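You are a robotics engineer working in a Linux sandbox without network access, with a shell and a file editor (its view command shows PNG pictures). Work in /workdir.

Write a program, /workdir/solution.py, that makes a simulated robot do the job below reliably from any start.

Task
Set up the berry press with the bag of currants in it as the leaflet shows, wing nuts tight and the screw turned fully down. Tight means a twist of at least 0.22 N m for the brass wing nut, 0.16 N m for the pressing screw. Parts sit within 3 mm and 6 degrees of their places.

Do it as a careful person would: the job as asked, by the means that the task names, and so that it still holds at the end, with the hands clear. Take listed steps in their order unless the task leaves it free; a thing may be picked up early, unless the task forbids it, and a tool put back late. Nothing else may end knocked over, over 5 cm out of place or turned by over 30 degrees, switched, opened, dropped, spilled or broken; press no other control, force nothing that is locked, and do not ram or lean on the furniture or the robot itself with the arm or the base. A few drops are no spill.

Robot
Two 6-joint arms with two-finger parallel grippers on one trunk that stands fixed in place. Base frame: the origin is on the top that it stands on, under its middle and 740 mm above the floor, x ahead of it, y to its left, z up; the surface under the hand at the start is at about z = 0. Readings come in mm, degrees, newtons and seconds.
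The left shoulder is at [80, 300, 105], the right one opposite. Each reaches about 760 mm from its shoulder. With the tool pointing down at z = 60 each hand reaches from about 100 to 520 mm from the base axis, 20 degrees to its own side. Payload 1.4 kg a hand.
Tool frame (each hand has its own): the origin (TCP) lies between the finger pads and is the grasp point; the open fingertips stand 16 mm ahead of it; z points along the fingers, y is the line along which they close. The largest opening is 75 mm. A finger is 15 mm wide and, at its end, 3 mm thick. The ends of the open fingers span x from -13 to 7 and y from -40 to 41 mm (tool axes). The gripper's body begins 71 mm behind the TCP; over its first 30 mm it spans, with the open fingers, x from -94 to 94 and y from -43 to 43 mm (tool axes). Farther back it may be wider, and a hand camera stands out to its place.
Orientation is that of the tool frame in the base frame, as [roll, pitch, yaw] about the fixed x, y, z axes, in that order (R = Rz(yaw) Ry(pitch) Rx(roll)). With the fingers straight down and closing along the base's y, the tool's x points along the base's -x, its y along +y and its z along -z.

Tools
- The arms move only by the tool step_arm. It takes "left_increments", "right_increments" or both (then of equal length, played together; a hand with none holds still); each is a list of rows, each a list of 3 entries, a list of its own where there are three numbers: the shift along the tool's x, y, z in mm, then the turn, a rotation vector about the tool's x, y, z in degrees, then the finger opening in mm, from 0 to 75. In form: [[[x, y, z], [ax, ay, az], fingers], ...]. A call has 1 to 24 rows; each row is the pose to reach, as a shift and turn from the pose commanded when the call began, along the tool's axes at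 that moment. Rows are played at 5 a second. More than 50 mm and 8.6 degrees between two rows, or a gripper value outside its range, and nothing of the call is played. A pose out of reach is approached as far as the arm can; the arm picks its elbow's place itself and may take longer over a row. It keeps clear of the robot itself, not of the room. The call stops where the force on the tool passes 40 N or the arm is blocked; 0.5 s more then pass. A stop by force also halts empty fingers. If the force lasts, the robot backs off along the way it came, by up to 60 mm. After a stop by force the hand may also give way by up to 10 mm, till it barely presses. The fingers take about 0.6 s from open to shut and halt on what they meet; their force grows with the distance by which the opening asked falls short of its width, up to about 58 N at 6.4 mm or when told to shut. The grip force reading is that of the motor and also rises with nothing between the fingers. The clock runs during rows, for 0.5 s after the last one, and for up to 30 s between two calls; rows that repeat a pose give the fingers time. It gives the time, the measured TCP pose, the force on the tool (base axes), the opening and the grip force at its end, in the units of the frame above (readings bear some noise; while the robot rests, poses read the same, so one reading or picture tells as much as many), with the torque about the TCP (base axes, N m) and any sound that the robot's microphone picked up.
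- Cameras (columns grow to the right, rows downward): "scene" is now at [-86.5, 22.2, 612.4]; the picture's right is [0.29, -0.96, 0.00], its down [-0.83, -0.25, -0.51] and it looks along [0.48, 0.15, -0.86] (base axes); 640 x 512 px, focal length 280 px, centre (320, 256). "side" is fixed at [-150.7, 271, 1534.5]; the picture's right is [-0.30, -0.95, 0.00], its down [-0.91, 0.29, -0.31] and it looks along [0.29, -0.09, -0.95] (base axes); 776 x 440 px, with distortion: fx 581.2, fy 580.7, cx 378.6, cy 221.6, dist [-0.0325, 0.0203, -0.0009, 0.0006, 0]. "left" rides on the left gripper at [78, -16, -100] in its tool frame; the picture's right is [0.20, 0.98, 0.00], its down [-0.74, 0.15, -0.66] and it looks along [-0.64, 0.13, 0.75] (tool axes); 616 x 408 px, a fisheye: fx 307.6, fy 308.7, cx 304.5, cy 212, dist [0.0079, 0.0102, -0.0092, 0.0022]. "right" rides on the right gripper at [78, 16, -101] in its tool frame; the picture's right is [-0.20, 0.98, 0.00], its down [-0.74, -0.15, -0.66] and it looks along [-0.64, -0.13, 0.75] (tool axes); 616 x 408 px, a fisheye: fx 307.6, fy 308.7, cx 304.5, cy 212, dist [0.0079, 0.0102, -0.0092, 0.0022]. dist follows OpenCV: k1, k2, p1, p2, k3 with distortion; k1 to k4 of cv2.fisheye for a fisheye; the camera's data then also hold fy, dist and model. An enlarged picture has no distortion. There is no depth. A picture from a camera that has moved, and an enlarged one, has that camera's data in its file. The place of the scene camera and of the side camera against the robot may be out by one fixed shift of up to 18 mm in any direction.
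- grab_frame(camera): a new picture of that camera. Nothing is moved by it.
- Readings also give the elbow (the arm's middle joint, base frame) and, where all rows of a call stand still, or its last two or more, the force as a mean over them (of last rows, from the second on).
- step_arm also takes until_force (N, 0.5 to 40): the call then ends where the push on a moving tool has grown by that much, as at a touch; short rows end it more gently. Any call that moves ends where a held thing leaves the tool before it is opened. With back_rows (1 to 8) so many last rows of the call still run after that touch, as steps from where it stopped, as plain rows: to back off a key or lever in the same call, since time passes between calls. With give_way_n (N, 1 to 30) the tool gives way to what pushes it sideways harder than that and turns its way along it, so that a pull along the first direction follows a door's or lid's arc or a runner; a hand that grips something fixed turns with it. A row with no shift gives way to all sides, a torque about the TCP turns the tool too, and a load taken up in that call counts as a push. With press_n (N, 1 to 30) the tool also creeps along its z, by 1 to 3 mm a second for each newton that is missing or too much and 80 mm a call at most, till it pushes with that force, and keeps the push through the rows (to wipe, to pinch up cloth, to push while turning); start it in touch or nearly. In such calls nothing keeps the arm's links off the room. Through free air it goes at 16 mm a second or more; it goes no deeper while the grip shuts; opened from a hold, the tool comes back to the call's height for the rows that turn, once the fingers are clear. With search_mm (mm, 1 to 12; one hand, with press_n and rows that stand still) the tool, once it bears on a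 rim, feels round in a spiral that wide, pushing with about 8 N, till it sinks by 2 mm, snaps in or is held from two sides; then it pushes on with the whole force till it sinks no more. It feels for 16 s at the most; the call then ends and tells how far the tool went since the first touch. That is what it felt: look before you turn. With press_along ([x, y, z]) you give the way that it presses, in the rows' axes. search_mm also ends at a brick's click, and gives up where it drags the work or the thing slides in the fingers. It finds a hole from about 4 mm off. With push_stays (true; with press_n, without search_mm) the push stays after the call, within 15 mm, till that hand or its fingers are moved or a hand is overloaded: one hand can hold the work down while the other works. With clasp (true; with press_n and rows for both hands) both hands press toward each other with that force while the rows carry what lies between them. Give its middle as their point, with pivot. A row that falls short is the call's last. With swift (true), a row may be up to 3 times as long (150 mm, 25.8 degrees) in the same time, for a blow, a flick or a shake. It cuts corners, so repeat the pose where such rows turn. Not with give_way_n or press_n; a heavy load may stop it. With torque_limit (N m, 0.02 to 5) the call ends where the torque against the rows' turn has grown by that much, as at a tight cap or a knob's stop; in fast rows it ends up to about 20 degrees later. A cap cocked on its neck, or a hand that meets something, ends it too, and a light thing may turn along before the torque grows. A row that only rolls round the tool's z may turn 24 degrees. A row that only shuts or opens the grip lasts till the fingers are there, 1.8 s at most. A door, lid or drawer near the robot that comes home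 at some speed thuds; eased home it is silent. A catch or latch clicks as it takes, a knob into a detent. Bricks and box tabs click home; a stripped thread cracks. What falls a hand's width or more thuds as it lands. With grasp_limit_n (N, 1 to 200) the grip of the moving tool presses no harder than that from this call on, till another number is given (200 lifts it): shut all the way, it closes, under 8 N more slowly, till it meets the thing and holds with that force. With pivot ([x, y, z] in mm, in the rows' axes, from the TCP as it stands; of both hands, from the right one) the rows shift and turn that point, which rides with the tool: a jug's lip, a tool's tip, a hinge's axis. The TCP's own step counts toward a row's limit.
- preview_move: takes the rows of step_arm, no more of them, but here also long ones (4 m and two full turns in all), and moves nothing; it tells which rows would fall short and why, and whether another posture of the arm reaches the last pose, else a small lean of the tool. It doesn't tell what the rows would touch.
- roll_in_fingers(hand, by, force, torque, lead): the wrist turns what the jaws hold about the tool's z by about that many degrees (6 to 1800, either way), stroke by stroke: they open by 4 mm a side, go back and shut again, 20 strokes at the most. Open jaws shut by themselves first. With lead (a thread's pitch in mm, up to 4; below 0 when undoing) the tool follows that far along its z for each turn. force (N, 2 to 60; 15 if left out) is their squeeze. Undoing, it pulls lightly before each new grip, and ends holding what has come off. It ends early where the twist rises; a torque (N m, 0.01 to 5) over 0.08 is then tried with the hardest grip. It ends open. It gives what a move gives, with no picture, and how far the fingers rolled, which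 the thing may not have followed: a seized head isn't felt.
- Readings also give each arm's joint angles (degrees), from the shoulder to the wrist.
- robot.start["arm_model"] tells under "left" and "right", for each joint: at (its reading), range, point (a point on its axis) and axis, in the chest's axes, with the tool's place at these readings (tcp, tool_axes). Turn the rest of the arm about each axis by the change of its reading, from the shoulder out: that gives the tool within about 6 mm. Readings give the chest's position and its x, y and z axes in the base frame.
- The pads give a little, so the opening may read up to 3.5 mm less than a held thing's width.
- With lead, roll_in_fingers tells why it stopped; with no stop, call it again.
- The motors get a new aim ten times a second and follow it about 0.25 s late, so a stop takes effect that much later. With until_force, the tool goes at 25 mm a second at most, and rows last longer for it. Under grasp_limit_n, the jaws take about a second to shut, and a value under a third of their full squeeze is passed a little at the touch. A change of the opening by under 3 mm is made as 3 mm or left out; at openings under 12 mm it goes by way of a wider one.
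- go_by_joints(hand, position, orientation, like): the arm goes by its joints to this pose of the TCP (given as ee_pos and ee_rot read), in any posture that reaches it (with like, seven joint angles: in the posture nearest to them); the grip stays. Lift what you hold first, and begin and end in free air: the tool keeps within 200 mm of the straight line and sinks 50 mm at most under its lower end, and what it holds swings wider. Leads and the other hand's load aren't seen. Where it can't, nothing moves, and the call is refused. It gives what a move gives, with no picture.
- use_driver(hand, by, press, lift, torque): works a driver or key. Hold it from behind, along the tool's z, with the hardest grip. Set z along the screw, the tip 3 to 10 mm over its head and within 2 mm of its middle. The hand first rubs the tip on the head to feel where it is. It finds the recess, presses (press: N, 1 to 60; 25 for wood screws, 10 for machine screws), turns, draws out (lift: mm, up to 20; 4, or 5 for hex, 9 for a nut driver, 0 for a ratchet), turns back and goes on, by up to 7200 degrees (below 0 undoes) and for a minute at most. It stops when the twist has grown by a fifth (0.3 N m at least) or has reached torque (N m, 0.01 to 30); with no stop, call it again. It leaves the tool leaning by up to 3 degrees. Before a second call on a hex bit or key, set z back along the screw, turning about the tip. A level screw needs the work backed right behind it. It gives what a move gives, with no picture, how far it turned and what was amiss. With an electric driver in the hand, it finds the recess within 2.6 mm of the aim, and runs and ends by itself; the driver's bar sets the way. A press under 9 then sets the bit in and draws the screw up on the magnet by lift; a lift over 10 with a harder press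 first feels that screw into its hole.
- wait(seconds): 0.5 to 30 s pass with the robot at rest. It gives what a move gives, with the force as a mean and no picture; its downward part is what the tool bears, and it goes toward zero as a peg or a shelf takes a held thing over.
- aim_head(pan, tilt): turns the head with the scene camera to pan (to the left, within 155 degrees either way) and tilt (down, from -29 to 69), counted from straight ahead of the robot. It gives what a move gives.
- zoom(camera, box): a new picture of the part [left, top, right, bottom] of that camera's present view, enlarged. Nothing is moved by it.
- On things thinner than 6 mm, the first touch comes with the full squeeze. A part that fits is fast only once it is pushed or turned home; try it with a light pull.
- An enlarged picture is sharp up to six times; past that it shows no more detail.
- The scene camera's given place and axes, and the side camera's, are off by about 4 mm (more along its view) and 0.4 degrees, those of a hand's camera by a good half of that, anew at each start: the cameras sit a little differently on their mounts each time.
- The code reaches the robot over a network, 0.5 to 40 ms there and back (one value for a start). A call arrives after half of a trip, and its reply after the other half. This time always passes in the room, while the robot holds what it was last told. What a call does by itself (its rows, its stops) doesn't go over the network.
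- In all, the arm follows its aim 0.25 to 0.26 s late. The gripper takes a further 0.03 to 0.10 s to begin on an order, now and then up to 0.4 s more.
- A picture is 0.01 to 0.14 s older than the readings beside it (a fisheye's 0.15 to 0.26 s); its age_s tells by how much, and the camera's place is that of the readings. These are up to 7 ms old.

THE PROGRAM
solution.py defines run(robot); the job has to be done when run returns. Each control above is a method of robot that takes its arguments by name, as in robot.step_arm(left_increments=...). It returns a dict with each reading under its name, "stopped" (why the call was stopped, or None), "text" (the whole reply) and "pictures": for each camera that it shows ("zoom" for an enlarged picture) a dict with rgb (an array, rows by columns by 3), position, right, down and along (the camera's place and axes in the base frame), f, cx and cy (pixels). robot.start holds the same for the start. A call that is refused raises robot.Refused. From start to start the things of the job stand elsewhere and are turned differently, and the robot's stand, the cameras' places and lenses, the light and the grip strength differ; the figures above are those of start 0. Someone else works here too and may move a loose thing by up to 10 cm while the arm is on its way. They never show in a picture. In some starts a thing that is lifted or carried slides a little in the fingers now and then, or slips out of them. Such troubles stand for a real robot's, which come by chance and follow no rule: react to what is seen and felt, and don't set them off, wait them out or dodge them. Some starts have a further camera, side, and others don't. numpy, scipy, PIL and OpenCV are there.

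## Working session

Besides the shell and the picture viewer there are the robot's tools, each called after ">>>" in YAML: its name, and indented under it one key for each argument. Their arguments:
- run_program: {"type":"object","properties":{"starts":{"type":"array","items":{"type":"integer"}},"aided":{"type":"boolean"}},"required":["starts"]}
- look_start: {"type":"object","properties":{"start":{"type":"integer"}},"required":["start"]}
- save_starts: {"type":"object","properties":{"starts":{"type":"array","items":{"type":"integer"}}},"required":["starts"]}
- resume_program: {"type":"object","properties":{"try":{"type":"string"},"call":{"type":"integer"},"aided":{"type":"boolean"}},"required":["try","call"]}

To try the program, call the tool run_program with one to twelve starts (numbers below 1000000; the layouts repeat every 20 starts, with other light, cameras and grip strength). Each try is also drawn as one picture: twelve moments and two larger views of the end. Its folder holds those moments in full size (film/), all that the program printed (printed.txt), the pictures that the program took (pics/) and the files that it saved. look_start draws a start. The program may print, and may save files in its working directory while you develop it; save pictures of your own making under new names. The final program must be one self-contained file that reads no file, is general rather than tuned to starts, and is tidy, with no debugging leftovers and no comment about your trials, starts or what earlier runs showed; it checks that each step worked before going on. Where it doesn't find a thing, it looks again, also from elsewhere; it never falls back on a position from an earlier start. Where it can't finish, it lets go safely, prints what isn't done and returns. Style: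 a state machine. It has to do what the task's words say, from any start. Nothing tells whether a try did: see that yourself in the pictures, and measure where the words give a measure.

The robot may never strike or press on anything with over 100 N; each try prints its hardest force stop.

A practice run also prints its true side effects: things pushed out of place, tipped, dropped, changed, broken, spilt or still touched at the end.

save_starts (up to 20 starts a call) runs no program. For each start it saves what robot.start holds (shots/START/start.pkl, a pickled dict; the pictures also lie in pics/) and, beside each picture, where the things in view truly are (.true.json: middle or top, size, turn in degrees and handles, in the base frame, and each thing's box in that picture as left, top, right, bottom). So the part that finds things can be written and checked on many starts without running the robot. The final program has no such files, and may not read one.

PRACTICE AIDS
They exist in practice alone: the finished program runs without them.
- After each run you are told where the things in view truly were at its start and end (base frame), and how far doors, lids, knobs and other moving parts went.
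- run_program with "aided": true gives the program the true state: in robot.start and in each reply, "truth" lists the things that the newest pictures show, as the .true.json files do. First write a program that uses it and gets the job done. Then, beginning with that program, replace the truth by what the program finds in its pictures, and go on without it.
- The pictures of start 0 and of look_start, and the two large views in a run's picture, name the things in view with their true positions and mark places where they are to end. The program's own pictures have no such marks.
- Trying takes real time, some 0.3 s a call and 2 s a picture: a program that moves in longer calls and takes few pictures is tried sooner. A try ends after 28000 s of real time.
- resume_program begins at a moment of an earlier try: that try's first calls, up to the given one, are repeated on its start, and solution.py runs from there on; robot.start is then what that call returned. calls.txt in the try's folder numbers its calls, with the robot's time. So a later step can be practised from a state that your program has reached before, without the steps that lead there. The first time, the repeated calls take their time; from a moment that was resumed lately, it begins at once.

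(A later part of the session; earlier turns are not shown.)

```bash
cd /workdir/dev; cat src/c_vision.py; cat src/d_belief.py
```

```text
# ---------------------------------------------------------------------------------- pictures

EDGE_BINS = 8
EDGE_CONTRAST = 0.05
FATNESS = 0.2


def edge_maps(image, spread):
    """For each direction of an edge's normal, how clearly such an edge lies near each pixel."""
    gx, gy = (cv2.Sobel(image, cv2.CV_32F, *order, scale=0.25) for order in ((1, 0), (0, 1)))
    xx, yy, xy = (cv2.transform(a * b, np.ones((1, 3))) for a, b in ((gx, gx), (gy, gy), (gx, gy)))
    power, angle = cv2.magnitude(xx - yy, 2 * xy), cv2.phase(xx - yy, 2 * xy)
    strength = power / (power + EDGE_CONTRAST ** 2)
    disc = cv2.getStructuringElement(cv2.MORPH_ELLIPSE, (2 * spread + 1,) * 2)
    maps = np.stack([cv2.GaussianBlur(cv2.dilate(
        strength * np.maximum(np.cos(angle - np.float32(2 * np.pi * k / EDGE_BINS)), 0) ** 2, disc), (0, 0), 0.6 * spread)
        for k in range(EDGE_BINS)])
    return maps - 0.5 * maps.mean(0)


def edge_bin(normals):
    return np.round(np.arctan2(normals[..., 1], normals[..., 0]) * EDGE_BINS / np.pi).astype(int) % EDGE_BINS


class Picture:
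    """A camera's picture. Points and poses given to it are in the camera's axes."""

    def __init__(self, camera, data):
        self.camera, self.rgb = camera, data["rgb"]
        self.size = np.array(self.rgb.shape[1::-1])
        self.focal = np.array([data["f"], data.get("fy", data["f"])])
        self.centre = np.array([data["cx"], data["cy"]]) - 0.5
        self.fisheye = data["dist"] if data.get("model") == "fisheye" else None
        u, _, v = np.linalg.svd(np.array([data["right"], data["down"], data["along"]]).T)
        self.stated = shift(*data["position"])
        self.stated[:3, :3] = u @ v

    @cached_property
    def image(self):
        """The picture on a scale on which equal contrasts are about equally clear."""
        return cv2.GaussianBlur(np.sqrt(self.rgb.astype(np.float32) / 255), (0, 0), 0.7)

    @cached_property
    def light(self):
        """The picture on the scale of light, on which blur leaves edges where they are."""
        return cv2.GaussianBlur(np.square(self.rgb.astype(np.float32) / 255), (0, 0), 0.7)

    @cached_property
    def edges(self):
        return edge_maps(self.image, 2)

    @cached_property
    def colours(self):
        return colour_maps(self.rgb)

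    def project(self, points):
        if self.fisheye is None:
            return points[..., :2] / np.maximum(points[..., 2:], 1e-3) * self.focal + self.centre
        off_axis = norm(points[..., :2]) + 1e-9
        angle = np.arctan2(off_axis, points[..., 2])
        bent = angle * np.polyval([*self.fisheye[::-1], 1], np.minimum(angle ** 2, 2.5))
        return points[..., :2] * (bent / off_axis)[..., None] * self.focal + self.centre

    def shows(self, pixels, border=5):
        return ((pixels > border) & (pixels < self.size - 1 - border)).all(-1)

    def motion(self, pose, points):
        """How far each point of a body moves in the picture with each number of the body's twist."""
        steps = apply(pose @ twist(np.eye(6) * 0.01), points)
        return np.moveaxis(self.project(steps) - self.project(apply(pose, points)), 0, -1) / 0.01

    def crossings(self, pixels, normals, reach):
        """Along each normal, the offsets of the edges that cross it and how clear they are."""
        offsets = np.arange(-reach - 2, reach + 3.0)
        profile = 0
        for aside in (-1.5, 0, 1.5):
            line = (pixels + aside * normals[:, ::-1] * (1, -1))[:, None] + normals[:, None] * offsets[:, None]
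            profile = profile + cv2.remap(self.light, line.astype(np.float32), None, cv2.INTER_LINEAR,
                                          borderMode=cv2.BORDER_REPLICATE) / 3
        slope = norm(profile[:, 2:] - profile[:, :-2])
        before, at, after = slope[:, :-2], slope[:, 1:-1], slope[:, 2:]
        peak = (at > before) & (at >= after)
        profile = np.sqrt(np.sqrt(profile))
        contrast = norm(profile[:, 3:-1] - profile[:, 1:-3])
        return (offsets[2:-2] + peak * 0.5 * (before - after) / np.minimum(before - 2 * at + after, -1e-9),
                peak * contrast ** 2 / (contrast ** 2 + EDGE_CONTRAST ** 2))


def hidden(points, bodies):
    """Which points the bodies, pairs of a shape and its pose, hide from an eye at the origin."""
    result = np.zeros(len(points), bool)
    ranges = norm(points)
    rays = (points / ranges[:, None]).astype(np.float32)
    for shape, pose in bodies:
        near = np.flatnonzero(~result & (norm(np.cross(rays, apply(pose, [shape.centre]))) < shape.radius))
        if not len(near):
            continue
        corners, normals = apply(pose, shape.corners), shape.normals @ pose[:3, :3].T
        heights = (corners[shape.faces[:, 0]] * normals).sum(1)
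        facing = np.flatnonzero(heights < 0)
        a, b, c = corners[shape.faces[facing]].swapaxes(0, 1)
        ray, face = np.nonzero(np.logical_and.reduce(
            [rays[near] @ np.cross(u, v).T.astype(np.float32) <= 0 for u, v in ((a, b), (b, c), (c, a))]))
        ray, face = near[ray], facing[face]
        slant = np.minimum((rays[ray] * normals[face]).sum(1), -1e-9)
        behind = ranges[ray] - heights[face] / slant
        result[ray[(behind > 0.4) & (behind * -slant > 0.05)]] = True
    return result


def behind_balls(points, centres, radii):
    ranges = norm(points)[:, None]
    along = points @ centres.T / ranges
    return ((norm(centres) ** 2 - along ** 2 < radii ** 2) & (along > 0) & (along < ranges)).any(1)


def outline(shape, pose, spacing):
    """Points of a body's creases and contours that an eye at the origin sees, their tangents, and which are contours.

    Along a contour's tangent the body lies to the left in the picture.
    """
    eye = inv(pose)[:3, 3]
    facing = ((eye - shape.corners[shape.faces[:, 0]]) * shape.normals).sum(1) > 0
    first, second = facing[shape.edges[:, 2]], facing[shape.edges[:, 3]]
    shown = (first != second) | (first & (shape.edges[:, 4] > 0))
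    start, end = shape.corners[shape.edges[shown, :2]].swapaxes(0, 1)
    rays = (start + end) / 2 - eye
    across = np.cross(rays, end - start)
    senses = np.where((across * shape.normals[shape.edges[shown, 2:4]].sum(1)).sum(1) > 0, 1, -1)
    lengths = norm(across) / norm(rays) + 1e-9
    total = np.r_[0, np.cumsum(lengths)]
    marks = np.arange(spacing / 2, total[-1], spacing)
    edge = np.searchsorted(total, marks) - 1
    tangents = (end - start)[edge]
    points = start[edge] + tangents * ((marks - total[edge]) / lengths[edge])[:, None]
    seen = ~hidden(apply(pose, points), [(shape, pose)])
    return points[seen], (tangents * (senses[edge] / norm(tangents))[:, None])[seen], (first != second)[shown][edge][seen]


@dataclass
class Match:
    """A body's pose in a picture, the information on its twist, and the share of its edges that were found."""
    pose: np.ndarray
    information: np.ndarray
    quality: float
    points: int


class Fit:
    """Fits a shape to a picture, near an expected pose with a given covariance of its twist."""

    def __init__(self, picture, shape, pose, covariance, covered):
        self.picture, self.shape, self.pose, self.covered = picture, shape, pose, covered
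        self.covariance = covariance + 1e-6 * np.eye(6)
        distance = norm(apply(pose, [shape.centre]))[0]
        self.spacing = max(2.5 * distance / picture.focal[0], shape.radius / 45)
        self.expected = self.trace(pose)

    def trace(self, pose):
        """The visible edge points, their pixels, their outward normals in the picture, and which are contours."""
        points, tangents, contours = outline(self.shape, pose, self.spacing)
        seen = apply(pose, points)
        pixels = self.picture.project(seen)
        keep = self.picture.shows(pixels) & (seen[:, 2] > 15)
        keep[keep] = ~self.covered(seen[keep])
        along = self.picture.project(apply(pose, (points + 0.05 * tangents)[keep])) - pixels[keep]
        return points[keep], pixels[keep], along[:, ::-1] * (-1, 1) / (norm(along)[:, None] + 1e-12), contours[keep]

    def guesses(self):
        """The best twists on a lattice over the ways in which the body's picture is uncertain."""
        points, pixels, normals, _ = self.expected
        if len(points) < 12:
            return []
        some = slice(None, None, len(points) // 150 + 1)
        points, pixels, normals = points[some], pixels[some], normals[some]
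        root = np.linalg.cholesky(self.covariance)
        motion = self.picture.motion(self.pose, points) @ root
        _, spreads, modes = np.linalg.svd(np.einsum("ni,nij->nj", normals, motion) / np.sqrt(len(points)), False)
        if spreads[0] < 1:
            return [np.zeros(6)]
        step = 1.5
        while np.prod(2 * np.round(3.2 * spreads / step) + 1) > 30000:
            step *= 1.15
        counts = np.round(3.2 * spreads / step)
        lattice = np.stack(np.meshgrid(*[np.arange(-n, n + 1) * step / s for n, s in zip(counts, spreads + 1e-9)]), -1)
        lattice = lattice.reshape(-1, 6)
        lattice = lattice[norm(lattice) < 4]
        moved = (lattice @ modes).astype(np.float32) @ motion.reshape(-1, 6).T.astype(np.float32)
        moved = np.clip(moved.reshape(len(lattice), -1, 2) + (pixels + 0.5).astype(np.float32), 0, self.picture.size - 1)
        moved = moved.astype(np.int32)
        scores = self.picture.edges[edge_bin(normals), moved[..., 1], moved[..., 0]].mean(1) - 0.003 * norm(lattice) ** 2
        found, least = [], scores.max() - 0.06
        while len(found) < 3 and scores.max() > least:
            best = lattice[scores.argmax()]
            found.append(root @ (best @ modes))
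            scores[norm((lattice - best) * spreads) < 2.5 * step] = -1
        return found

    def refine(self, guess):
        """Fit the twist, and with it how much fatter than it is the body shows."""
        prior = block_diag(np.linalg.inv(self.covariance), 1 / FATNESS ** 2)
        for widths in ((3, 2), (1.4, 1), (0.8, 0.8)):
            pose = self.pose @ twist(guess)
            points, pixels, normals, contours = self.trace(pose)
            if len(points) < 12:
                return None
            slopes = np.c_[np.einsum("ni,nij->nj", normals, self.picture.motion(pose, points)), contours]
            offsets, clarity = self.picture.crossings(pixels, normals, int(3 * widths[0] + 2))
            change = np.zeros(7)
            for width in np.repeat(widths, 4):
                misses = offsets - (slopes @ change)[:, None]
                votes = clarity * np.exp(-0.5 * (misses / width) ** 2)
                weights = 1 / (votes.sum(1) + 0.15) / max(width, 1) ** 2
                information = slopes.T @ (slopes * (weights * votes.sum(1))[:, None])
                pull = slopes.T @ (weights * (votes * misses).sum(1))
                change += np.linalg.solve(information + prior, pull - prior @ (np.r_[guess, 0] + change))
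            guess = untwist(inv(self.pose) @ pose @ twist(change[:6]))
        information = information[:6, :6] - np.outer(information[6, :6], information[6, :6]) / (information + prior)[6, 6]
        unbiased = np.linalg.solve(information + 0.05 * np.eye(6), prior[:6, :6] @ guess)
        quality = (clarity * (abs(misses) < 1.2)).max(1).sum() / max(len(points), 0.7 * len(self.expected[0]))
        return Match(self.pose @ twist(guess + unbiased), information, quality, len(points))

    def best(self):
        matches = filter(None, map(self.refine, self.guesses()))
        return max(matches, key=lambda match: match.quality, default=None)


def colour_maps(rgb):
    """How much each pixel has of each colour, judged against the wood of the table."""
    red, green, blue = np.moveaxis(np.log(cv2.blur(rgb, (3, 3)) + np.float32(8)), -1, 0)
    tints = np.stack([green - red, blue - green, (red + green + blue) / 3])
    wood = (abs(tints[:2] + 0.3) < 0.2).all(0)
    if wood.any():
        wood &= tints[2] >= np.percentile(tints[2][wood], 40)
        tints -= np.median(tints[:, wood], 1)[:, None, None]
    greener, bluer, lighter = tints
    excess = (greener - 0.35, np.minimum(bluer - greener, bluer) - 0.14, -bluer - 0.33,
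              np.minimum(-lighter - 0.3, 0.22 - greener),
              np.minimum.reduce([-lighter - 0.1, greener + bluer - 0.08, 0.4 - greener]),
              np.minimum.reduce([greener - 0.12, bluer - 0.1, lighter + 0.4]))
    return np.clip(0.5 + 6 * np.stack(excess), 0, 1)


@cache
def template(shape, bearing, height):
    """Edge points, points along their tangents and surface points of a body, seen from a direction in its own axes."""
    pose = inv(shift(*shape.centre) @ turn(Z, bearing) @ turn(Y, -height) @ shift(600))
    points, tangents, _ = outline(shape, pose, shape.radius / 15)
    surface = shape.cloud(shape.radius / 6)
    surface = surface[~hidden(apply(pose, surface), [(shape, pose)])]
    some, few = (np.linspace(0, len(rows) - 1, count).astype(int) for rows, count in ((points, 72), (surface, 24)))
    return np.vstack([points[some], points[some] + tangents[some], surface[few]])


class TopView:
    """A picture laid flat on the table, in which things are sought at every place and turn within a square."""
    SIZE, LEVEL, CELL, STEP = 528, 15, 120, 4
    FULL, UNSEEN = 100, 22

    def __init__(self, picture, eye, covered, centre, reach, margin):
        self.picture, self.eye, self.centre, self.reach = picture, eye[:3, 3], np.array(centre[:2]), reach
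        self.corner, self.pixel = self.centre - reach - margin, 2 * (reach + margin) / self.SIZE
        axis = np.arange(self.SIZE) * self.pixel
        points = apply(inv(eye) @ shift(*self.corner, self.LEVEL), np.stack(np.meshgrid(axis, axis, [0]), -1)[:, :, 0])
        pixels = picture.project(points).astype(np.float32)
        edges = edge_maps(cv2.remap(picture.image, pixels, None, cv2.INTER_LINEAR), 3)
        colours = [cv2.remap(layer, pixels, None, cv2.INTER_LINEAR) for layer in picture.colours]
        self.maps = np.round(self.FULL * np.concatenate([edges, colours])).astype(np.int8)
        self.maps[:, ~picture.shows(pixels, 3)] = self.UNSEEN
        self.rays = 1.2 * points[2::5, 2::5]
        self.hide(covered)

    def hide(self, covered):
        """Leave out what something else covers."""
        unseen = covered(self.rays.reshape(-1, 3)).reshape(self.rays.shape[:2]).astype(np.uint8)
        unseen = cv2.resize(unseen, self.maps.shape[1:], interpolation=cv2.INTER_NEAREST)
        self.maps[:, cv2.dilate(unseen, np.ones((5, 5), np.uint8)) > 0] = self.UNSEEN

    def seen_at(self, point, height):
        """The place at a height that lies in line with a point, from the eye."""
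        return (self.eye + (point - self.eye) * (self.eye[2] - height) / (self.eye[2] - point[2]))[:2]

    def search(self, kind, lie):
        """Candidates for a thing that lies so, as pairs of a score and a pose."""
        count = int(np.ceil(2 * self.reach / self.CELL))
        offsets = (np.arange(count) + 0.5) * 2 * self.reach / count - self.reach
        found = []
        for offset in itertools.product(offsets, offsets):
            cell = self.centre + offset
            span = self.reach / count + kind.shape.radius
            low, high = (np.maximum((cell + side * span - self.corner) / self.pixel, 0).astype(int) for side in (-1, 1))
            colour = self.maps[EDGE_BINS + COLOURS.index(kind.colour or "dark"), low[1]:high[1], low[0]:high[0]]
            if (colour > 0.6 * self.FULL).sum() * self.pixel ** 2 > 0.05 * kind.shape.radius ** 2:
                found += self.search_cell(kind, lie, np.r_[cell, kind.shape.centre[2]], self.reach / count)
        return found

    def search_cell(self, kind, lie, point, reach):
        """The two best candidates whose middles show near a point."""
        middle = apply(lie, [kind.shape.centre])[0]
        cell = self.seen_at(point, middle[2])
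        period = kind.period if abs(lie[2, 2]) > 0.999 else 360
        poses = turn(Z, np.linspace(0, period, int(period * min(kind.shape.radius, 100) / 400) + 1, endpoint=False)) @ lie
        eye = self.eye - (*cell, 0)
        x, y, z = ((eye - middle) @ poses[:, :3, :3]).T
        templates = np.array([template(kind.shape, round(bearing / 20) * 20 % 360, round(height / 14) * 14) for
                              bearing, height in np.degrees([np.arctan2(y, x), np.arctan2(z, np.hypot(x, y))]).T])
        points = apply(poses, templates)
        scale = (eye[2] - self.LEVEL) / np.maximum(eye[2] - points[..., 2:], 30)
        flat = eye[:2] + (points[..., :2] - eye[:2]) * scale
        layers = EDGE_BINS + kind.colours(templates)
        layers[:, 72:144] = edge_bin((flat[:, 72:144] - flat[:, :72])[..., ::-1] * (-1, 1))
        steps = np.arange(-reach, reach + self.STEP, self.STEP)
        index = ((flat + cell - self.corner)[:, 72:, :, None] + scale[:, 72:, :, None] * steps) / self.pixel + 0.5
        index = np.clip(index, 0, self.SIZE - 1).astype(np.int32)
        rows = ((layers[:, 72:, None] * self.SIZE + index[:, :, 1]) * self.SIZE).astype(np.int32)
        scores = np.empty((len(poses), len(steps), len(steps)))
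        for k in range(len(poses)):
            values = self.maps.take(rows[k, :, None, :] + index[k, :, 0, :, None])
            edges, colour = (part.sum(0, np.int16) / (len(part) * self.FULL) for part in (values[:72], values[72:]))
            scores[k] = edges * (np.minimum(0.4 + colour, 1) if kind.colour else 1)
        found = []
        for _ in range(2):
            k, i, j = np.unravel_index(scores.argmax(), scores.shape)
            found.append((scores[k, i, j], shift(cell[0] + steps[i], cell[1] + steps[j]) @ poses[k]))
            scores[:, np.hypot(*np.ix_(steps - steps[i], steps - steps[j])) < 25] = -1
        return found


# ---------------------------------------------------------------------------------- the belief

ON_TOP = np.array([1, 1, 0, 0, 0, 1])
ARM_WANDER = np.array([0.9, 0.9, 0.9, 0.25, 0.25, 0.25])


@dataclass
class Place:
    """A thing's pose is its parent's, then the pivot, an uncertain twist about it, and the remainder."""
    parent: str
    pivot: np.ndarray
    remainder: np.ndarray


class Belief:
    """A Kalman filter over the errors of the arms and cameras and the places of the things.

    Methods that take a state also take a stack of states, which gives their derivatives.
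    """

    def __init__(self):
        self.state, self.covariance = np.zeros(0), np.zeros((0, 0))
        self.slots, self.places, self.joints, self.last_seen = {}, {}, {}, {}
        self.define("head shift", [11, 11, 11])
        self.define("head mount", [3, 3, 5, 0.4, 0.4, 0.4])
        for hand in SIDE:
            self.define(hand + " base", [4, 4, 4, 0.8, 0.8, 0.8], [0, 0, -3, 0, -0.8, 0])
            self.define(hand + " zeros", [1.5, 1.5, 1.5, 2.2, 2.2, 2.2])
            self.define(hand + " sag", [0, 0.06, 0.06, 0.3, 0.5, 0], [0, 0.1, 0.07, 0.4, 0.7, 0])
            self.define(hand + " wander", ARM_WANDER)
            self.define(hand + " mount", [1.8, 1.8, 3.5, 0.25, 0.25, 0.25])

    def define(self, key, sigmas, mean=0):
        if key not in self.slots:
            self.slots[key] = slice(len(self.state), len(self.state) + len(sigmas))
            self.state, self.covariance = np.pad(self.state, (0, len(sigmas))), np.pad(self.covariance, (0, len(sigmas)))
        slot = self.slots[key]
        self.state[slot] = mean
        self.covariance[slot] = self.covariance[:, slot] = 0
        self.loosen(key, sigmas)

    def loosen(self, key, sigmas):
        self.covariance[self.slots[key], self.slots[key]] += np.diag(np.square(sigmas))

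    def loosen_along(self, name, way):
        step = np.r_[way, 0, 0, 0]
        self.covariance[self.slots[name], self.slots[name]] += np.outer(step, step)

    def value(self, key, state=None):
        return (self.state if state is None else state)[..., self.slots[key]]

    def moved(self, hand, joints):
        """Take an arm's new joint readings. What was known of its small errors fades as it moves."""
        travel = norm(joints - self.joints.get(hand, joints))
        self.joints[hand] = joints
        if travel > 0.02:
            kept, slot = np.exp(-(travel + 1.5) / 30), self.slots[hand + " wander"]
            self.state[slot] *= kept
            self.covariance[slot] *= kept
            self.covariance[:, slot] *= kept
            self.loosen(hand + " wander", ARM_WANDER * np.sqrt(1 - kept ** 2))

    def base(self, hand, state=None):
        return shoulder(hand) @ shift(z=-105) @ twist(self.value(hand + " base", state)) @ shift(z=105)

    def joint_errors(self, hand, joints, state=None):
        return self.value(hand + " zeros", state) + self.value(hand + " sag", state) * gravity_torques(joints)

    def frames(self, hand, joints=None, state=None):
        """Where an arm's links and tool truly are at these joint readings."""
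        joints = self.joints[hand] if joints is None else joints
        frames = links(self.base(hand, state), joints + self.joint_errors(hand, joints, state))
        return frames[:-1] + [frames[-1] @ twist(self.value(hand + " wander", state))]

    def joints_for(self, hand, tool):
        """The joint readings at which the tool truly is at a pose."""
        true = solve(self.base(hand), tool @ inv(twist(self.value(hand + " wander"))))
        return true - self.joint_errors(hand, true - self.joint_errors(hand, true))

    def pose(self, name, state=None):
        """The pose of a hand's tool or of a thing, in the base frame."""
        if name == "table":
            return HERE
        if name in SIDE:
            return self.frames(name, state=state)[-1]
        place = self.places[name]
        return self.pose(place.parent, state) @ place.pivot @ twist(self.value(name, state)) @ place.remainder

    def relative(self, name, other):
        return inv(self.pose(other)) @ self.pose(name)

    def middle(self, name):
        return apply(self.pose(name), [kind_of(name).shape.centre])[0]

    @property
    def missing(self):
        return [name for name in THINGS if name not in self.places]

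    def forget(self, name):
        """Drop a thing and what stands in it, noting where it was."""
        gone = {other: self.middle(other) for other, place in self.places.items() if name in (other, place.parent)}
        self.last_seen.update(gone)
        for other in gone:
            del self.places[other]

    def held_by(self, hand):
        return next((name for name, place in self.places.items() if place.parent == hand), None)

    def eye(self, picture, state=None):
        """The true pose of the camera that has just taken this picture."""
        camera = picture.camera
        if camera == "scene":
            error = shift(*np.moveaxis(self.value("head shift", state), -1, 0))
            return error @ picture.stated @ twist(self.value("head mount", state))
        mount = inv(links(shoulder(camera), self.joints[camera])[-1]) @ picture.stated
        return self.pose(camera, state) @ mount @ twist(self.value(camera + " mount", state))

    def linearise(self, function):
        """A pose that depends on the state, and the derivative of its twist."""
        pose = function(self.state)
        varied = function(self.state + 1e-3 * np.eye(len(self.state)))
        return pose, untwist(inv(pose) @ varied).T / 1e-3

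    def put(self, name, parent, pose, sigmas, about=None):
        """Start afresh with a thing at a pose on its parent, uncertain about a pivot in the parent's axes."""
        pivot = shift(*apply(pose, [kind_of(name).shape.centre])[0]) if about is None else about
        self.places[name] = Place(parent, pivot, inv(pivot) @ pose)
        self.define(name, sigmas)

    def hand_on(self, name, parent, pose, kept, sigmas, about=None):
        """Give a thing a new parent. The twist from this pose on it is kept in part, and else settles to zero."""
        pivot = shift(*pose[:3, 3]) if about is None else about
        place = Place(parent, pivot, inv(pivot) @ pose)

        def offset(state):
            return untwist(inv(self.pose(parent, state) @ pivot) @ self.pose(name, state) @ inv(place.remainder)) * kept

        mean, slot = offset(self.state), self.slots[name]
        change = np.eye(len(self.state))
        change[slot] = (offset(self.state + 1e-3 * change) - mean).T / 1e-3
        self.state[slot], self.covariance = mean, change @ self.covariance @ change.T
        self.places[name] = place
        self.loosen(name, sigmas)

    def observe(self, slopes, miss, noise):
        gain = np.linalg.solve(slopes @ self.covariance @ slopes.T + noise, slopes @ self.covariance).T
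        self.state = self.state + gain @ miss
        self.covariance = self.covariance - gain @ slopes @ self.covariance
        self.covariance = (self.covariance + self.covariance.T) / 2



class Surroundings:
    """The other things, by which to judge where one thing can be."""

    def __init__(self, belief, name, without=()):
        self.points = kind_of(name).shape.cloud(kind_of(name).shape.radius / 10)
        self.tree = cKDTree(np.vstack([apply(belief.pose(other), kind_of(other).shape.cloud(3))
                                       for other in belief.places if other not in (name, *without)] + [MAST.cloud(8)]))

    def near(self, pose, distance):
        return self.tree.query(apply(pose, self.points), distance_upper_bound=distance)[0] < distance

    def admit(self, pose):
        return self.near(pose, 5).mean() < 0.2

    def support(self, pose, tolerance):
        """Whether the thing's middle is over what it touches."""
        points = apply(pose, self.points)
        touching = points[self.near(pose, tolerance) | (points[:, 2] < tolerance)] - points.mean(0)
        return (touching @ turn(Z, np.arange(0, 360, 30))[:, :3, 0].T).max(0, initial=-np.inf).min() > -tolerance / 2
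```

```bash
cd /workdir/dev; cat src/e_planner.py
```

```text
# ---------------------------------------------------------------------------------- planning

WIDE_OPEN = 75
TRAVEL_CLEARANCE = 12
TALLEST_PART = 92
LEANS = (-24, -12, 0, 8, 16, 24, 32, 40, 48, 56)
STEEP_LEANS = (-56, -44, -32, -16, 0, 16, 32, 44, 56)


class Trouble(Exception):
    """Something did not go as it should."""


def park_joints(hand):
    return np.array([125 * SIDE[hand], 20, 75, 45, 0, 0.0])


@dataclass(frozen=True, eq=False)
class Grasp:
    """A way to hold a thing. The frame lies in the thing where the pads meet it, with y the closing line."""
    frame: np.ndarray
    lean: float
    width: float
    opening: float
    cost: float = 0
    round: bool = False
    rise: float = 1

    @cached_property
    def tool(self):
        """The tool's pose in the thing's axes. However it leans, the fingertips end in the frame's xy plane."""
        angle = np.radians(self.lean)
        lowest = 2.5 * np.cos(angle) + (10 * np.sin(angle) if angle > 0 else -7 * np.sin(angle))
        return self.frame @ shift(z=lowest) @ turn(Y, -self.lean) @ DOWN @ shift(1, 0, 2.5 - FINGERTIP)


@cache
def grasps_of(kind):
    """The grasps of a kind of thing in which the open fingers are clear of it, but for those that its symmetry adds."""
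    surface = cKDTree(KINDS[kind].shape.cloud(2))

    def clear(grasp):
        balls = arm_balls("left", round(grasp.opening))[6]
        return (surface.query(apply(grasp.tool, balls[:, :3]))[0] > balls[:, 3] + 1).all()

    return list(filter(clear, possible_grasps(kind)))


def possible_grasps(kind):
    def family(frame, width, spare, cost=0, leans=LEANS, **more):
        return [Grasp(frame, lean, width, min(width + 2 * spare, WIDE_OPEN), cost + (lean / 32) ** 2, **more)
                for lean in leans]

    across, both_ways = turn(Z, 90), turn(Z, [90, -90])
    beside = across @ turn(Y, -90) @ shift(z=-4)
    if kind == "grid":
        grasps = family(shift(z=4) @ across, 10.6, 7)
        for way in both_ways:
            grasps += family(shift(23, 0, 7) @ way, 56.7, 7, 0.6) + family(shift(37.5, 0, 7) @ way, 27.7, 7, 0.8)
        return grasps
    if kind == "half":
        grasps = []
        for stave, way in itertools.product(np.arange(-3.5, 4), both_ways):
            wall, last = turn(Z, STAVE * stave) @ shift(56.2), abs(stave) > 3
            top, cost = shift(z=81 if last else 79.5) @ wall @ way, 0.15 * stave ** 2 + 2 * last
            grasps += family(top, 6.4, 8, cost) + family(top, 6.4, 8, cost + 3, (-56, -44, 66) if abs(stave) > 2 else ())
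            if abs(stave) > 2:
                grasps += family(shift(z=10.5) @ turn(X, 180) @ wall @ way, 6.4, 8, 1, (*STEEP_LEANS, 66))
            if last:
                below_lugs = shift(z=16 + 5 * np.sign(stave)) @ wall @ turn(X, -90 * np.sign(stave))
                grasps += family(below_lugs @ way, 6.4, 8, 2, (0, -16), rise=0)
        for (side, height), way, angle in itertools.product(((-1, 28.4), (-1, 64.4), (1, 38.6)), turn(X, [90, -90]), range(0, 360, 24)):
            lug = shift(0, side * LUG_SPACING, height) @ way @ turn(Y, angle)
            grasps += family(lug @ shift(z=-5), 9.1, 7, 4, (0,), rise=0)
        return grasps
    if kind == "pin":
        grasps = family(shift(z=70), 14.8, 7, round=True)
        for way, (height, width, cost) in itertools.product(turn(Z, [0, 180]), ((74, 14.8, 1), (35, 7, 3))):
            grasps += family(shift(z=height) @ beside @ way, width, 7, cost, STEEP_LEANS, round=True, rise=0)
        return grasps
    if kind == "bag":
        return (family(shift(z=58), 17, 10, round=True)
                + family(shift(z=66) @ beside, 17, 10, 3, (0, -16, -32), round=True, rise=0))
    if kind == "disc":
        return family(shift(z=11), 37, 8, round=True)
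    if kind == "yoke":
        return [grasp for skew in (-28, -14, 0, 14, 28) for grasp in
                family(shift(z=3) @ turn(Z, 90 + skew), 33.8, 9, (skew / 28) ** 2, round=True)]
    if kind == "nut":
        grasps = [grasp for skew in (-24, 0, 24) for grasp in
                  family(shift(z=2) @ turn(Z, skew), 21, 9, (skew / 24) ** 2, round=True)]
        for roll, way in itertools.product(NUT_ROLLS, both_ways):
            on_side = shift(z=11.5) @ turn(Z, -roll) @ turn(X, -90) @ shift(z=-9.5) @ way
            grasps += family(on_side, 42 * np.cos(np.radians(roll)), 7, 2, STEEP_LEANS, round=True, rise=0)
        return grasps + family(shift(z=6) @ across, 43, 7, 1.5)
    grasps = (family(shift(z=71), 23.8, 8, round=True)
              + family(shift(z=43) @ beside @ turn(Z, 180), 13.4, 8, 0.5, (40, 32, 24, 16, 0, -12), round=True, rise=0))
    for along, way in itertools.product((28, -28), turn(Z, [0, 180])):
        grasps += family(shift(along, -5, BAR_HEIGHT) @ turn(X, -90) @ way, 11.8, 8, 2, (0, 16, 32), round=True)
    return grasps


def symmetries(kind):
    return turn(Z, np.arange(0, 360, kind.period or 15))


class Room:
    """What one arm has to keep clear of: the things, the mast, the table, itself and the other arm, parked."""
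    FAR = 25

    def __init__(self, belief, hand, without=(), above_all=False):
        self.belief, self.hand = belief, hand
        self.floor = TALLEST_PART if belief.missing and above_all else -2
        clouds = [MAST.cloud(8), TRUNK.cloud(8)]
        for name in belief.places:
            if name not in without and belief.places[name].parent not in SIDE:
                shape = kind_of(name).shape
                clouds.append(apply(belief.pose(name), shape.cloud(3 if shape.radius < 170 else 8)))
        other = other_hand(hand)
        centres, radii = balls_at(other, WIDE_OPEN, belief.frames(other, park_joints(other)))
        around = ball(1, HERE)[0][::4]
        clouds.append((centres[:, None] + radii[:, None, None] * around)[radii > 9].reshape(-1, 3))
        self.tree = cKDTree(np.vstack(clouds), balanced_tree=False, compact_nodes=False)

    def clearance(self, joints, gap, load=None):
        """The room that is left at each row of joints, beyond a margin that grows from fingertip to elbow."""
        frames = self.belief.frames(self.hand, joints)
        centres, radii = balls_at(self.hand, gap, frames)
        radii = radii + np.minimum(0.25 * radii, 6)
        if load is not None:
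            centres = np.concatenate([centres, apply(frames[-1], load)], 1)
            radii = np.r_[radii, np.full(len(load), 3)]
        room = centres[..., 2] - radii - self.floor
        room[:, :10] = self.FAR
        for group in (radii < 8, (radii >= 8) & (radii < 30), radii >= 30):
            distance = self.tree.query(centres[:, group], distance_upper_bound=radii[group].max() + self.FAR)[0]
            room[:, group] = np.minimum(room[:, group], distance - radii[group])
        column, wrist = slice(0, 8), slice(17, None, 2)
        own = norm(centres[:, column, None] - centres[:, None, wrist]) - radii[column, None] - radii[wrist]
        own[:, :3] -= 12
        return np.minimum(np.minimum(room[:, 3:].min(1, initial=self.FAR), own.min((1, 2))), self.FAR)

    def along(self, legs, count, gap, load):
        """The least clearance on each leg, a pair of postures, tested so many times."""
        joints = np.linspace(legs[:, 0], legs[:, 1], count + 1, axis=1)[:, 1:]
        return self.clearance(joints.reshape(-1, 6), gap, load).reshape(len(legs), -1).min(1)

    def escape(self, joints, gap, load):
        """Waypoints that lead up out of a tight place, and the clearance at the last."""
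        random = np.random.default_rng(0)
        path, room = [joints], self.clearance(joints[None], gap, load)[0]
        while room < 1.5 * TRAVEL_CLEARANCE and len(path) < 9:
            tool = self.belief.frames(self.hand, path[-1])[-1]
            middle = shift(*(tool[:3, 3] if load is None else apply(tool, load).mean(0)))
            steps = random.normal(size=(90, 6)) * (8, 8, 5, 5, 5, 5) * random.uniform(0, 1, (90, 1)) + (0, 0, 22, 0, 0, 0)
            ends = self.belief.joints_for(self.hand, middle @ twist(steps) @ inv(middle) @ tool)
            ends = ends[joint_room(ends) > min(joint_room(path[-1]), 4)]
            if not len(ends):
                break
            rooms = self.clearance(ends, gap, load)
            best = np.argsort(-rooms - 0.4 * np.minimum(joint_room(ends), 20) + 0.15 * norm(ends - path[-1]))[:20]
            legs = np.stack([np.tile(path[-1], (len(best), 1)), ends[best]], 1)
            best = best[self.along(legs, 6, gap, load) > min(room - 0.7, 5)]
            if not len(best):
                break
            path.append(ends[best[0]])
            room = rooms[best[0]]
        return path, room

    def cross(self, start, end, gap, load, needed, count, spread):
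        """Waypoints of a short way, low with a load, through a net of so many postures near the straight one. Else None."""
        @cache
        def clear(a, b):
            return self.along(nodes[None, [a, b]], int(norm(nodes[a] - nodes[b]) / 1.2) + 1, gap, load)[0] >= needed

        random = np.random.default_rng(0)
        detours = random.normal((0, -18, 0, -8, 0, 0), (9, 12, 16, 18, 7, 9), (count, 6)) * random.uniform(0, spread, (count, 1))
        nodes = start + random.uniform(-0.2, 1.2, (count, 1)).clip(0, 1) * (end - start) + detours
        nodes = np.clip(nodes, LOWEST + (8, 50, 35, 4, 8, 3), HIGHEST - 3)
        nodes = np.vstack([start, end, nodes[self.clearance(nodes, gap, load) > needed + 3]])
        tips = links(HERE, nodes)[-1][:, :3, 3]
        lengths = norm(nodes[:, None] - nodes) + 0.15 * norm(tips[:, None] - tips)
        near = lengths.argsort(1).argsort(1) < np.where(np.arange(len(nodes)) < 2, 40, 14)[:, None]
        near[0, 1] = True
        costs = (near | near.T) * (5 + lengths * (1 + (load is not None) * (tips[:, None, 2] + tips[:, 2]).clip(0) / 400))
        for _ in range(200):
            onward, path = dijkstra(costs, indices=1, return_predecessors=True)[1], [0]
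            while onward[path[-1]] >= 0:
                path.append(onward[path[-1]])
            blocked = [leg for leg in itertools.pairwise(path) if not clear(*leg)]
            if not blocked:
                break
            for a, b in blocked:
                costs[a, b] = costs[b, a] = 0
        if blocked or len(path) == 1:
            return None
        kept = [0]
        while kept[-1] != 1:
            kept.append(next(node for node in path[::-1] if clear(kept[-1], node)))
        return list(nodes[kept[1:]])

    def route(self, goal, gap, load=None):
        """A way from where the arm is to the goal, as waypoints that lead out, across and in. Else None."""
        out, first = self.escape(self.belief.joints[self.hand], gap, load)
        back, last = self.escape(goal, gap, load)
        for count, spread, wanted in ((0, 0, TRAVEL_CLEARANCE), (250, 1.5, TRAVEL_CLEARANCE), (1000, 3, TRAVEL_CLEARANCE), (1200, 3, 5)):
            if across := self.cross(out[-1], back[-1], gap, load, min(first - 1, last - 1, wanted), count, spread):
                return out[1:], across, back[-2::-1]
        return None


def joint_cost(joints):
    """How awkward a run of postures is; infinite where one is out of reach."""
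    room = joint_room(joints).min(-1)
    strain = np.nan_to_num((joints[..., 4] / 70) ** 2 + (joints[..., 5] / 140) ** 2).mean(-1)
    return np.where(room > 1, strain + np.maximum(1 - room / 13, 0) ** 2 * 3.5, np.inf)


def back_off(tool, distance, rise=1):
    """The tool drawn back along its fingers, and as much upward as the rise says."""
    way = np.multiply.outer(rise, (0, 0, 1)) - tool[..., :3, 2]
    return shift(*np.moveaxis(way / norm(way)[..., None] * distance, -1, 0)) @ tool


HOVER, REGRASP = 40, 2.5


def stances(belief, hand, tracks, grasps, room=None, slack=0):
    """The cost of holding a thing along each track, a run of its poses ending at rest, with each grasp."""
    costs = np.full((len(tracks), len(grasps)), np.inf)
    for column, grasp in enumerate(grasps):
        rests, balls = tracks[:, -1] @ grasp.tool, arm_balls(hand, round(grasp.opening))[6]
        rows = np.flatnonzero(rests[:, 2, 2] < -0.15)
        rows = rows[(rests[rows, 2, :3] @ balls[:, :3].T - balls[:, 3]).min(1) + rests[rows, 2, 3] > -2]
        if not len(rows):
            continue
        hovers = [back_off(rests[rows, None], distance, grasp.rise) for distance in (HOVER / 2, HOVER)]
        joints = belief.joints_for(hand, np.concatenate([tracks[rows] @ grasp.tool, *hovers], 1))
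        strain = joint_cost(joints)
        best = np.argsort(strain)[:min(np.isfinite(strain).sum(), 10)]
        if room is None:
            costs[rows, column] = strain
        elif len(best):
            clearance = np.minimum(*(room.clearance(part.reshape(-1, 6), gap).reshape(len(best), -1).min(1) for part, gap
                                     in ((joints[best, :-3], grasp.width), (joints[best, -3:], grasp.opening))))
            crowding = np.where(clearance > 0, 3 / (1 + abs(clearance)), 3 - clearance)
            costs[rows[best], column] = np.where(clearance > -slack, strain[best] + crowding, np.inf)
    return costs


@dataclass
class Move:
    """One carrying of a thing: the turn that names its pose for the grasp, and the pose in which it ends."""
    hand: str
    grasp: Grasp
    symmetry: np.ndarray
    seat: np.ndarray
    lift: float
    cost: float
    final: bool = True


def raised(poses, heights):
    """Tracks that come straight down on to each of the poses."""
    return shift(z=heights) @ poses[:, None]


def plan_move(belief, name, tracks, in_place, banned, slack):
    """The best next move of a thing toward one of the tracks: straight there, or to a place to regrasp it.

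    With slack, the hand may come so much nearer to other things in picking it up.
    """
    kind, grasps = kind_of(name), grasps_of(name.split()[0])
    lift = 0 if in_place else 45 if belief.places[name].parent == "holder" else 25
    own = np.array([grasp.cost for grasp in grasps])
    turns = symmetries(kind)
    rooms = {hand: Room(belief, hand, [name]) for hand in SIDE}
    if in_place:
        turns = inv(belief.pose(name)) @ shift(*belief.pose(name)[:3, 3] - tracks[0, -1, :3, 3]) @ tracks[:, -1]
        turns = symmetries(kind)[[abs(wrap(yaw_of(symmetries(kind)) - yaw)).argmin() for yaw in yaw_of(turns)]]
    starts = raised(belief.pose(name) @ turns, [lift, 0])
    picks = {hand: stances(belief, hand, starts, grasps, rooms[hand], slack) + own for hand in SIDE}
    for hand, grasp in banned:
        unlikeness = norm(untwist(inv(grasp.tool) @ [other.tool for other in grasps]))
        picks[hand] += (grasp in grasps) * 1.5 * np.exp(-(unlikeness / 25) ** 2)

    def best(hand, tracks, places):
        totals = picks[hand].min(0) + places.min(0)
        column = totals.argmin()
        row = picks[hand][:, column].argmin()
        return Move(hand, grasps[column], turns[row], tracks[row if in_place else places[:, column].argmin(), -1],
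                    lift, totals[column])

    blind = np.array([3 * (name == "bag" and grasp.lean > 32) for grasp in grasps])
    places = {hand: stances(belief, hand, tracks, grasps, rooms[hand]) + blind for hand in SIDE}
    choice = min((best(hand, tracks, places[hand]) for hand in SIDE), key=lambda move: move.cost)
    goals = {hand: places[hand].min(0) for hand in SIDE}
    for rest in () if in_place else kind.rests:
        if choice.cost < (5.5 if rest is kind.rests[0] else np.inf):
            break
        stops = np.array([raised(spot @ turns, [25, 0]) for spot in free_spots(belief, name, rest)]).reshape(-1, len(turns), 2, 4, 4)
        rough = {hand: stances(belief, hand, stops.reshape(-1, 2, 4, 4), grasps).reshape(-1, len(turns), len(grasps)).min(1)
                 for hand in SIDE}
        first = np.min([rough[hand] + picks[hand].min(0) for hand in SIDE], (0, 2))
        second = np.min([rough[hand] + own + goals[hand] for hand in SIDE], (0, 2))
        for stop in stops[np.argsort(first + second)[:min(np.isfinite(first + second).sum(), 8)]]:
            there = {hand: stances(belief, hand, stop, grasps, rooms[hand]) for hand in SIDE}
            move = min((best(hand, stop, there[hand]) for hand in SIDE), key=lambda move: move.cost)
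            onward = min((there[hand].min(0) + own + goals[hand]).min() for hand in SIDE)
            move.cost, move.final = REGRASP + 0.5 * move.cost + onward, False
            choice = min(choice, move, key=lambda move: move.cost)
        goals = {hand: np.minimum(goals[hand], (rough[hand] + second[:, None]).min(0, initial=np.inf) + REGRASP) for hand in SIDE}
    return choice if np.isfinite(choice.cost) else None


def plan_rest(belief, name, hand, grasp):
    """A move that sets the held thing down on the table, or None."""
    for rest in kind_of(name).rests:
        spots = (free_spots(belief, name, rest)[:, None] @ symmetries(kind_of(name))).reshape(-1, 4, 4)
        costs = stances(belief, hand, raised(spots, [25, 0]), [grasp], Room(belief, hand))[:, 0]
        if np.isfinite(costs).any():
            return Move(hand, grasp, HERE, spots[costs.argmin()], 25, costs.min(), False)
    return None


def free_spots(belief, name, rest):
    """Poses in which a thing could be set down, turned so, on a clear part of the table."""
    kind, press = kind_of(name), belief.pose("press")
    others = [apply(belief.pose(other), kind_of(other).shape.cloud(8))[:, :2] for other in belief.places if other != name]
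    spots = np.array(list(itertools.product(range(120, 500, 50), range(-550, 551, 50))))
    spots = spots[abs(spots[:, 1] - press[1, 3]) < 500]
    clear = cKDTree(np.vstack(others + [MAST.cloud(8)[:, :2]])).query(spots)[0] > kind.shape.radius + 22
    spots = spots[clear][np.argsort(norm(spots[clear] - (250, 0)))[:24]]
    yaws = turn(Z, np.arange(0, 360 if tilt_of(rest) else kind.period or 1, 30))
    return (shift(*spots.T)[:, None] @ yaws @ kind.lying(rest)).reshape(-1, 4, 4)


def plan_shove(belief, name):
    """A hand, and the poses of its tool, with which the shut fingers push a thing toward more room. Else None."""
    pose, spots = belief.pose(name), free_spots(belief, name, HERE)[:, :3, 3]
    loose = [part for part in PARTS if part in belief.places and belief.places[part].parent == "table"]
    others, fixed = Surroundings(belief, name), Surroundings(belief, name, loose)
    points = apply(pose, kind_of(name).shape.cloud(4))
    middle, tracks, costs = points.mean(0), [], []
    for way, length in itertools.product(turn(Z, np.arange(0, 360, 15))[:, :3, :3], (45, 75, 110)):
        slid = shift(*np.outer(way[:, 0], np.linspace(15, length, 6))) @ pose
        if fixed.near(slid, 5).any():
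            continue
        crowding = 60 * others.near(slid, 8).mean() + sum(others.near(slid[-1], distance).any() for distance in (8, 25, 45))
        local = (points - middle) @ way
        along = local[abs(local[:, 1]) < 8, 0].min() - 18 + np.array([0, 0, 0, 0.5, 1]) * (length + 12)
        for height in (points[:, 2].min() + 5, max(middle[2] - 5, 5)):
            tracks.append((*middle[:2], height) + np.outer(along, way[:, 0]) + np.outer((45, 22, 0, 0, 0), (0, 0, 1)))
            costs.append(norm((spots - middle - length * way[:, 0])[:, :2]).min(initial=300) / 25 + crowding + height / 60)
    if not tracks:
        return None
    leans = (turn(Z, np.arange(0, 360, 30))[:, None] @ [Grasp(HERE, lean, 0, 0).tool for lean in (-20, 8, 30, 50)]).reshape(-1, 1, 4, 4)
    tools, options = (shift(*np.moveaxis(tracks, -1, 0))[:, None] @ leans).reshape(-1, 5, 4, 4), []
    for hand in SIDE:
        joints = belief.joints_for(hand, tools)
        totals = joint_cost(joints) + np.repeat(costs, len(leans))
        rooms = [Room(belief, hand)] * 3 + [Room(belief, hand, loose)] * 2
        for rows in np.array_split(np.argsort(totals)[:np.isfinite(totals).sum()], 12):
            for stage in (2, 1, 0, 3, 4):
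                rows = rows[rooms[stage].clearance(joints[rows, stage], 0) > 1]
            if len(rows):
                options.append((totals[rows[0]], hand, tools[rows[0]]))
                break
    return min(options, key=lambda option: option[0])[1:] if options else None


def viewpoint(belief, hand, point, distance, wrist):
    """Joints, near to these two wrist angles, from which a hand's camera looks down at a point. Else None."""
    bearing, lean, roll, far = np.array(list(itertools.product(
        range(0, 360, 15), range(0, 71, 10), range(-120, 121, 20), (distance, 1.25 * distance)))).T
    aims = camera_mount(hand) + np.outer(far, (-0.41, 0, 0.91))
    tools = shift(*point) @ turn(Z, bearing) @ turn(Y, -lean) @ DOWN @ turn(Z, roll) @ shift(*-aims.T)
    slant = np.degrees(np.arccos((apply(tools, [camera_mount(hand)])[:, 0, 2] - point[2]) / far))
    joints = belief.joints_for(hand, tools)
    costs = norm(joints[:, 4:] - wrist) + 0.2 * norm(joints - belief.joints[hand]) + slant + far / 2
    fit = (joint_room(joints) > 6) & (slant < 45)
    joints = joints[fit][np.argsort(costs[fit])[:400]]
    if not len(joints):
        return None
    return next(iter(joints[Room(belief, hand, above_all=True).clearance(joints, WIDE_OPEN) >= Room.FAR]), None)


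NUT_OPENING, ENTRY_HEIGHT = 54, 32
STIR_RADIUS, BAR_LEAD = 40, 20
MOST_STROKES, MOST_STIRS = 45, 70


@dataclass
class Turning:
    """How a hand goes round a thread: its tool's pose at bearing zero, and the torques met while it ran freely.

    With a radius the tool keeps its orientation and circles; without, it swings from the first bearing to the last.
    It comes and goes best near the bearing of entry.
    """
    hand: str
    tool: np.ndarray
    radius: float = 0
    first: float = 0
    last: float = 0
    entry: float = 0
    drags: list = field(default_factory=list)

    @property
    def drag(self):
        return np.clip(np.median(self.drags or [0.1]), 0.03, 0.2)

    def tools(self, centre, bearings):
        if self.radius:
            return centre @ turn(Z, bearings) @ shift(self.radius) @ turn(Z, -bearings) @ self.tool
        return centre @ turn(Z, bearings) @ self.tool

    def bearing(self, part, tool):
        frame = tool @ inv(self.tool)
        if self.radius:
            return np.degrees(np.arctan2(*(frame[:2, 3] - part[:2, 3])[::-1]))
        return self.last + wrap(yaw_of(frame) - self.last)


def heading(hand, pose):
    return np.degrees(np.arctan2(*(pose[:2, 3] - shoulder(hand)[:2, 3])[::-1]))


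def plan_strokes(belief, name, travel):
    """The hand and lean that swing farthest round a nut, all the way down."""
    centres = shift(*belief.pose(name)[:3, 3]) @ shift(z=[0, -travel])[:, None]
    options = []
    for hand in SIDE:
        room = Room(belief, hand, [name])
        bearings = heading(hand, centres[0, 0]) + np.arange(80, -81, -4)
        for lean in (24, 32, 40):
            turning = Turning(hand, Grasp(shift(z=4.5), lean, 0, 0).tool)
            joints = belief.joints_for(hand, turning.tools(centres, bearings))
            free = (joint_room(joints) > 2.5).all(0)
            if free.any():
                free[free] = (room.clearance(joints[:, free].reshape(-1, 6), NUT_OPENING).reshape(2, -1) > 0).all(0)
            for start, end in np.flatnonzero(np.diff(np.r_[0, free, 0])).reshape(-1, 2):
                options.append((min(4 * (end - start), 124) - lean / 2, start, end, bearings, turning))
    score, start, end, bearings, turning = max(options, key=lambda option: option[0], default=[0] * 5)
    if score < 60:
        raise Trouble("no hand can swing round the nut")
    turning.first, turning.last = bearings[start], bearings[end - 1]
    above = belief.joints_for(turning.hand, turning.tools(centres[0] @ shift(z=ENTRY_HEIGHT), bearings[start:end]))
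    turning.entry = bearings[start + joint_room(above).argmax()]
    return turning


def plan_stirring(belief, name, travel):
    """The hand and orientation with which the fingertips best go round with the screw's bar, all the way down."""
    centres = shift(*belief.pose(name)[:3, 3]) @ shift(z=[ENTRY_HEIGHT, -travel])[:, None]
    options = []
    for hand in SIDE:
        room = Room(belief, hand, [name])
        for aside, lean in itertools.product((0, -25, 25), (32, 40, 48)):
            forward = heading(hand, centres[0, 0]) + aside
            tool = turn(Z, forward) @ shift(5, 0, BAR_HEIGHT - 14) @ Grasp(HERE, lean, 0, 0).tool
            turning = Turning(hand, tool, STIR_RADIUS, entry=forward + 90)
            joints = belief.joints_for(hand, turning.tools(centres, np.arange(0, 360, 30))).reshape(-1, 6)
            cost = joint_cost(joints) + (lean / 40) ** 2 + norm(centres[0, 0, :2, 3] - shoulder(hand)[:2, 3]) / 300
            if np.isfinite(cost) and room.clearance(joints, 0).min() > 3:
                options.append((cost, turning))
    if not options:
        raise Trouble("no hand can go round with the screw")
    return min(options, key=lambda option: option[0])[1]
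```

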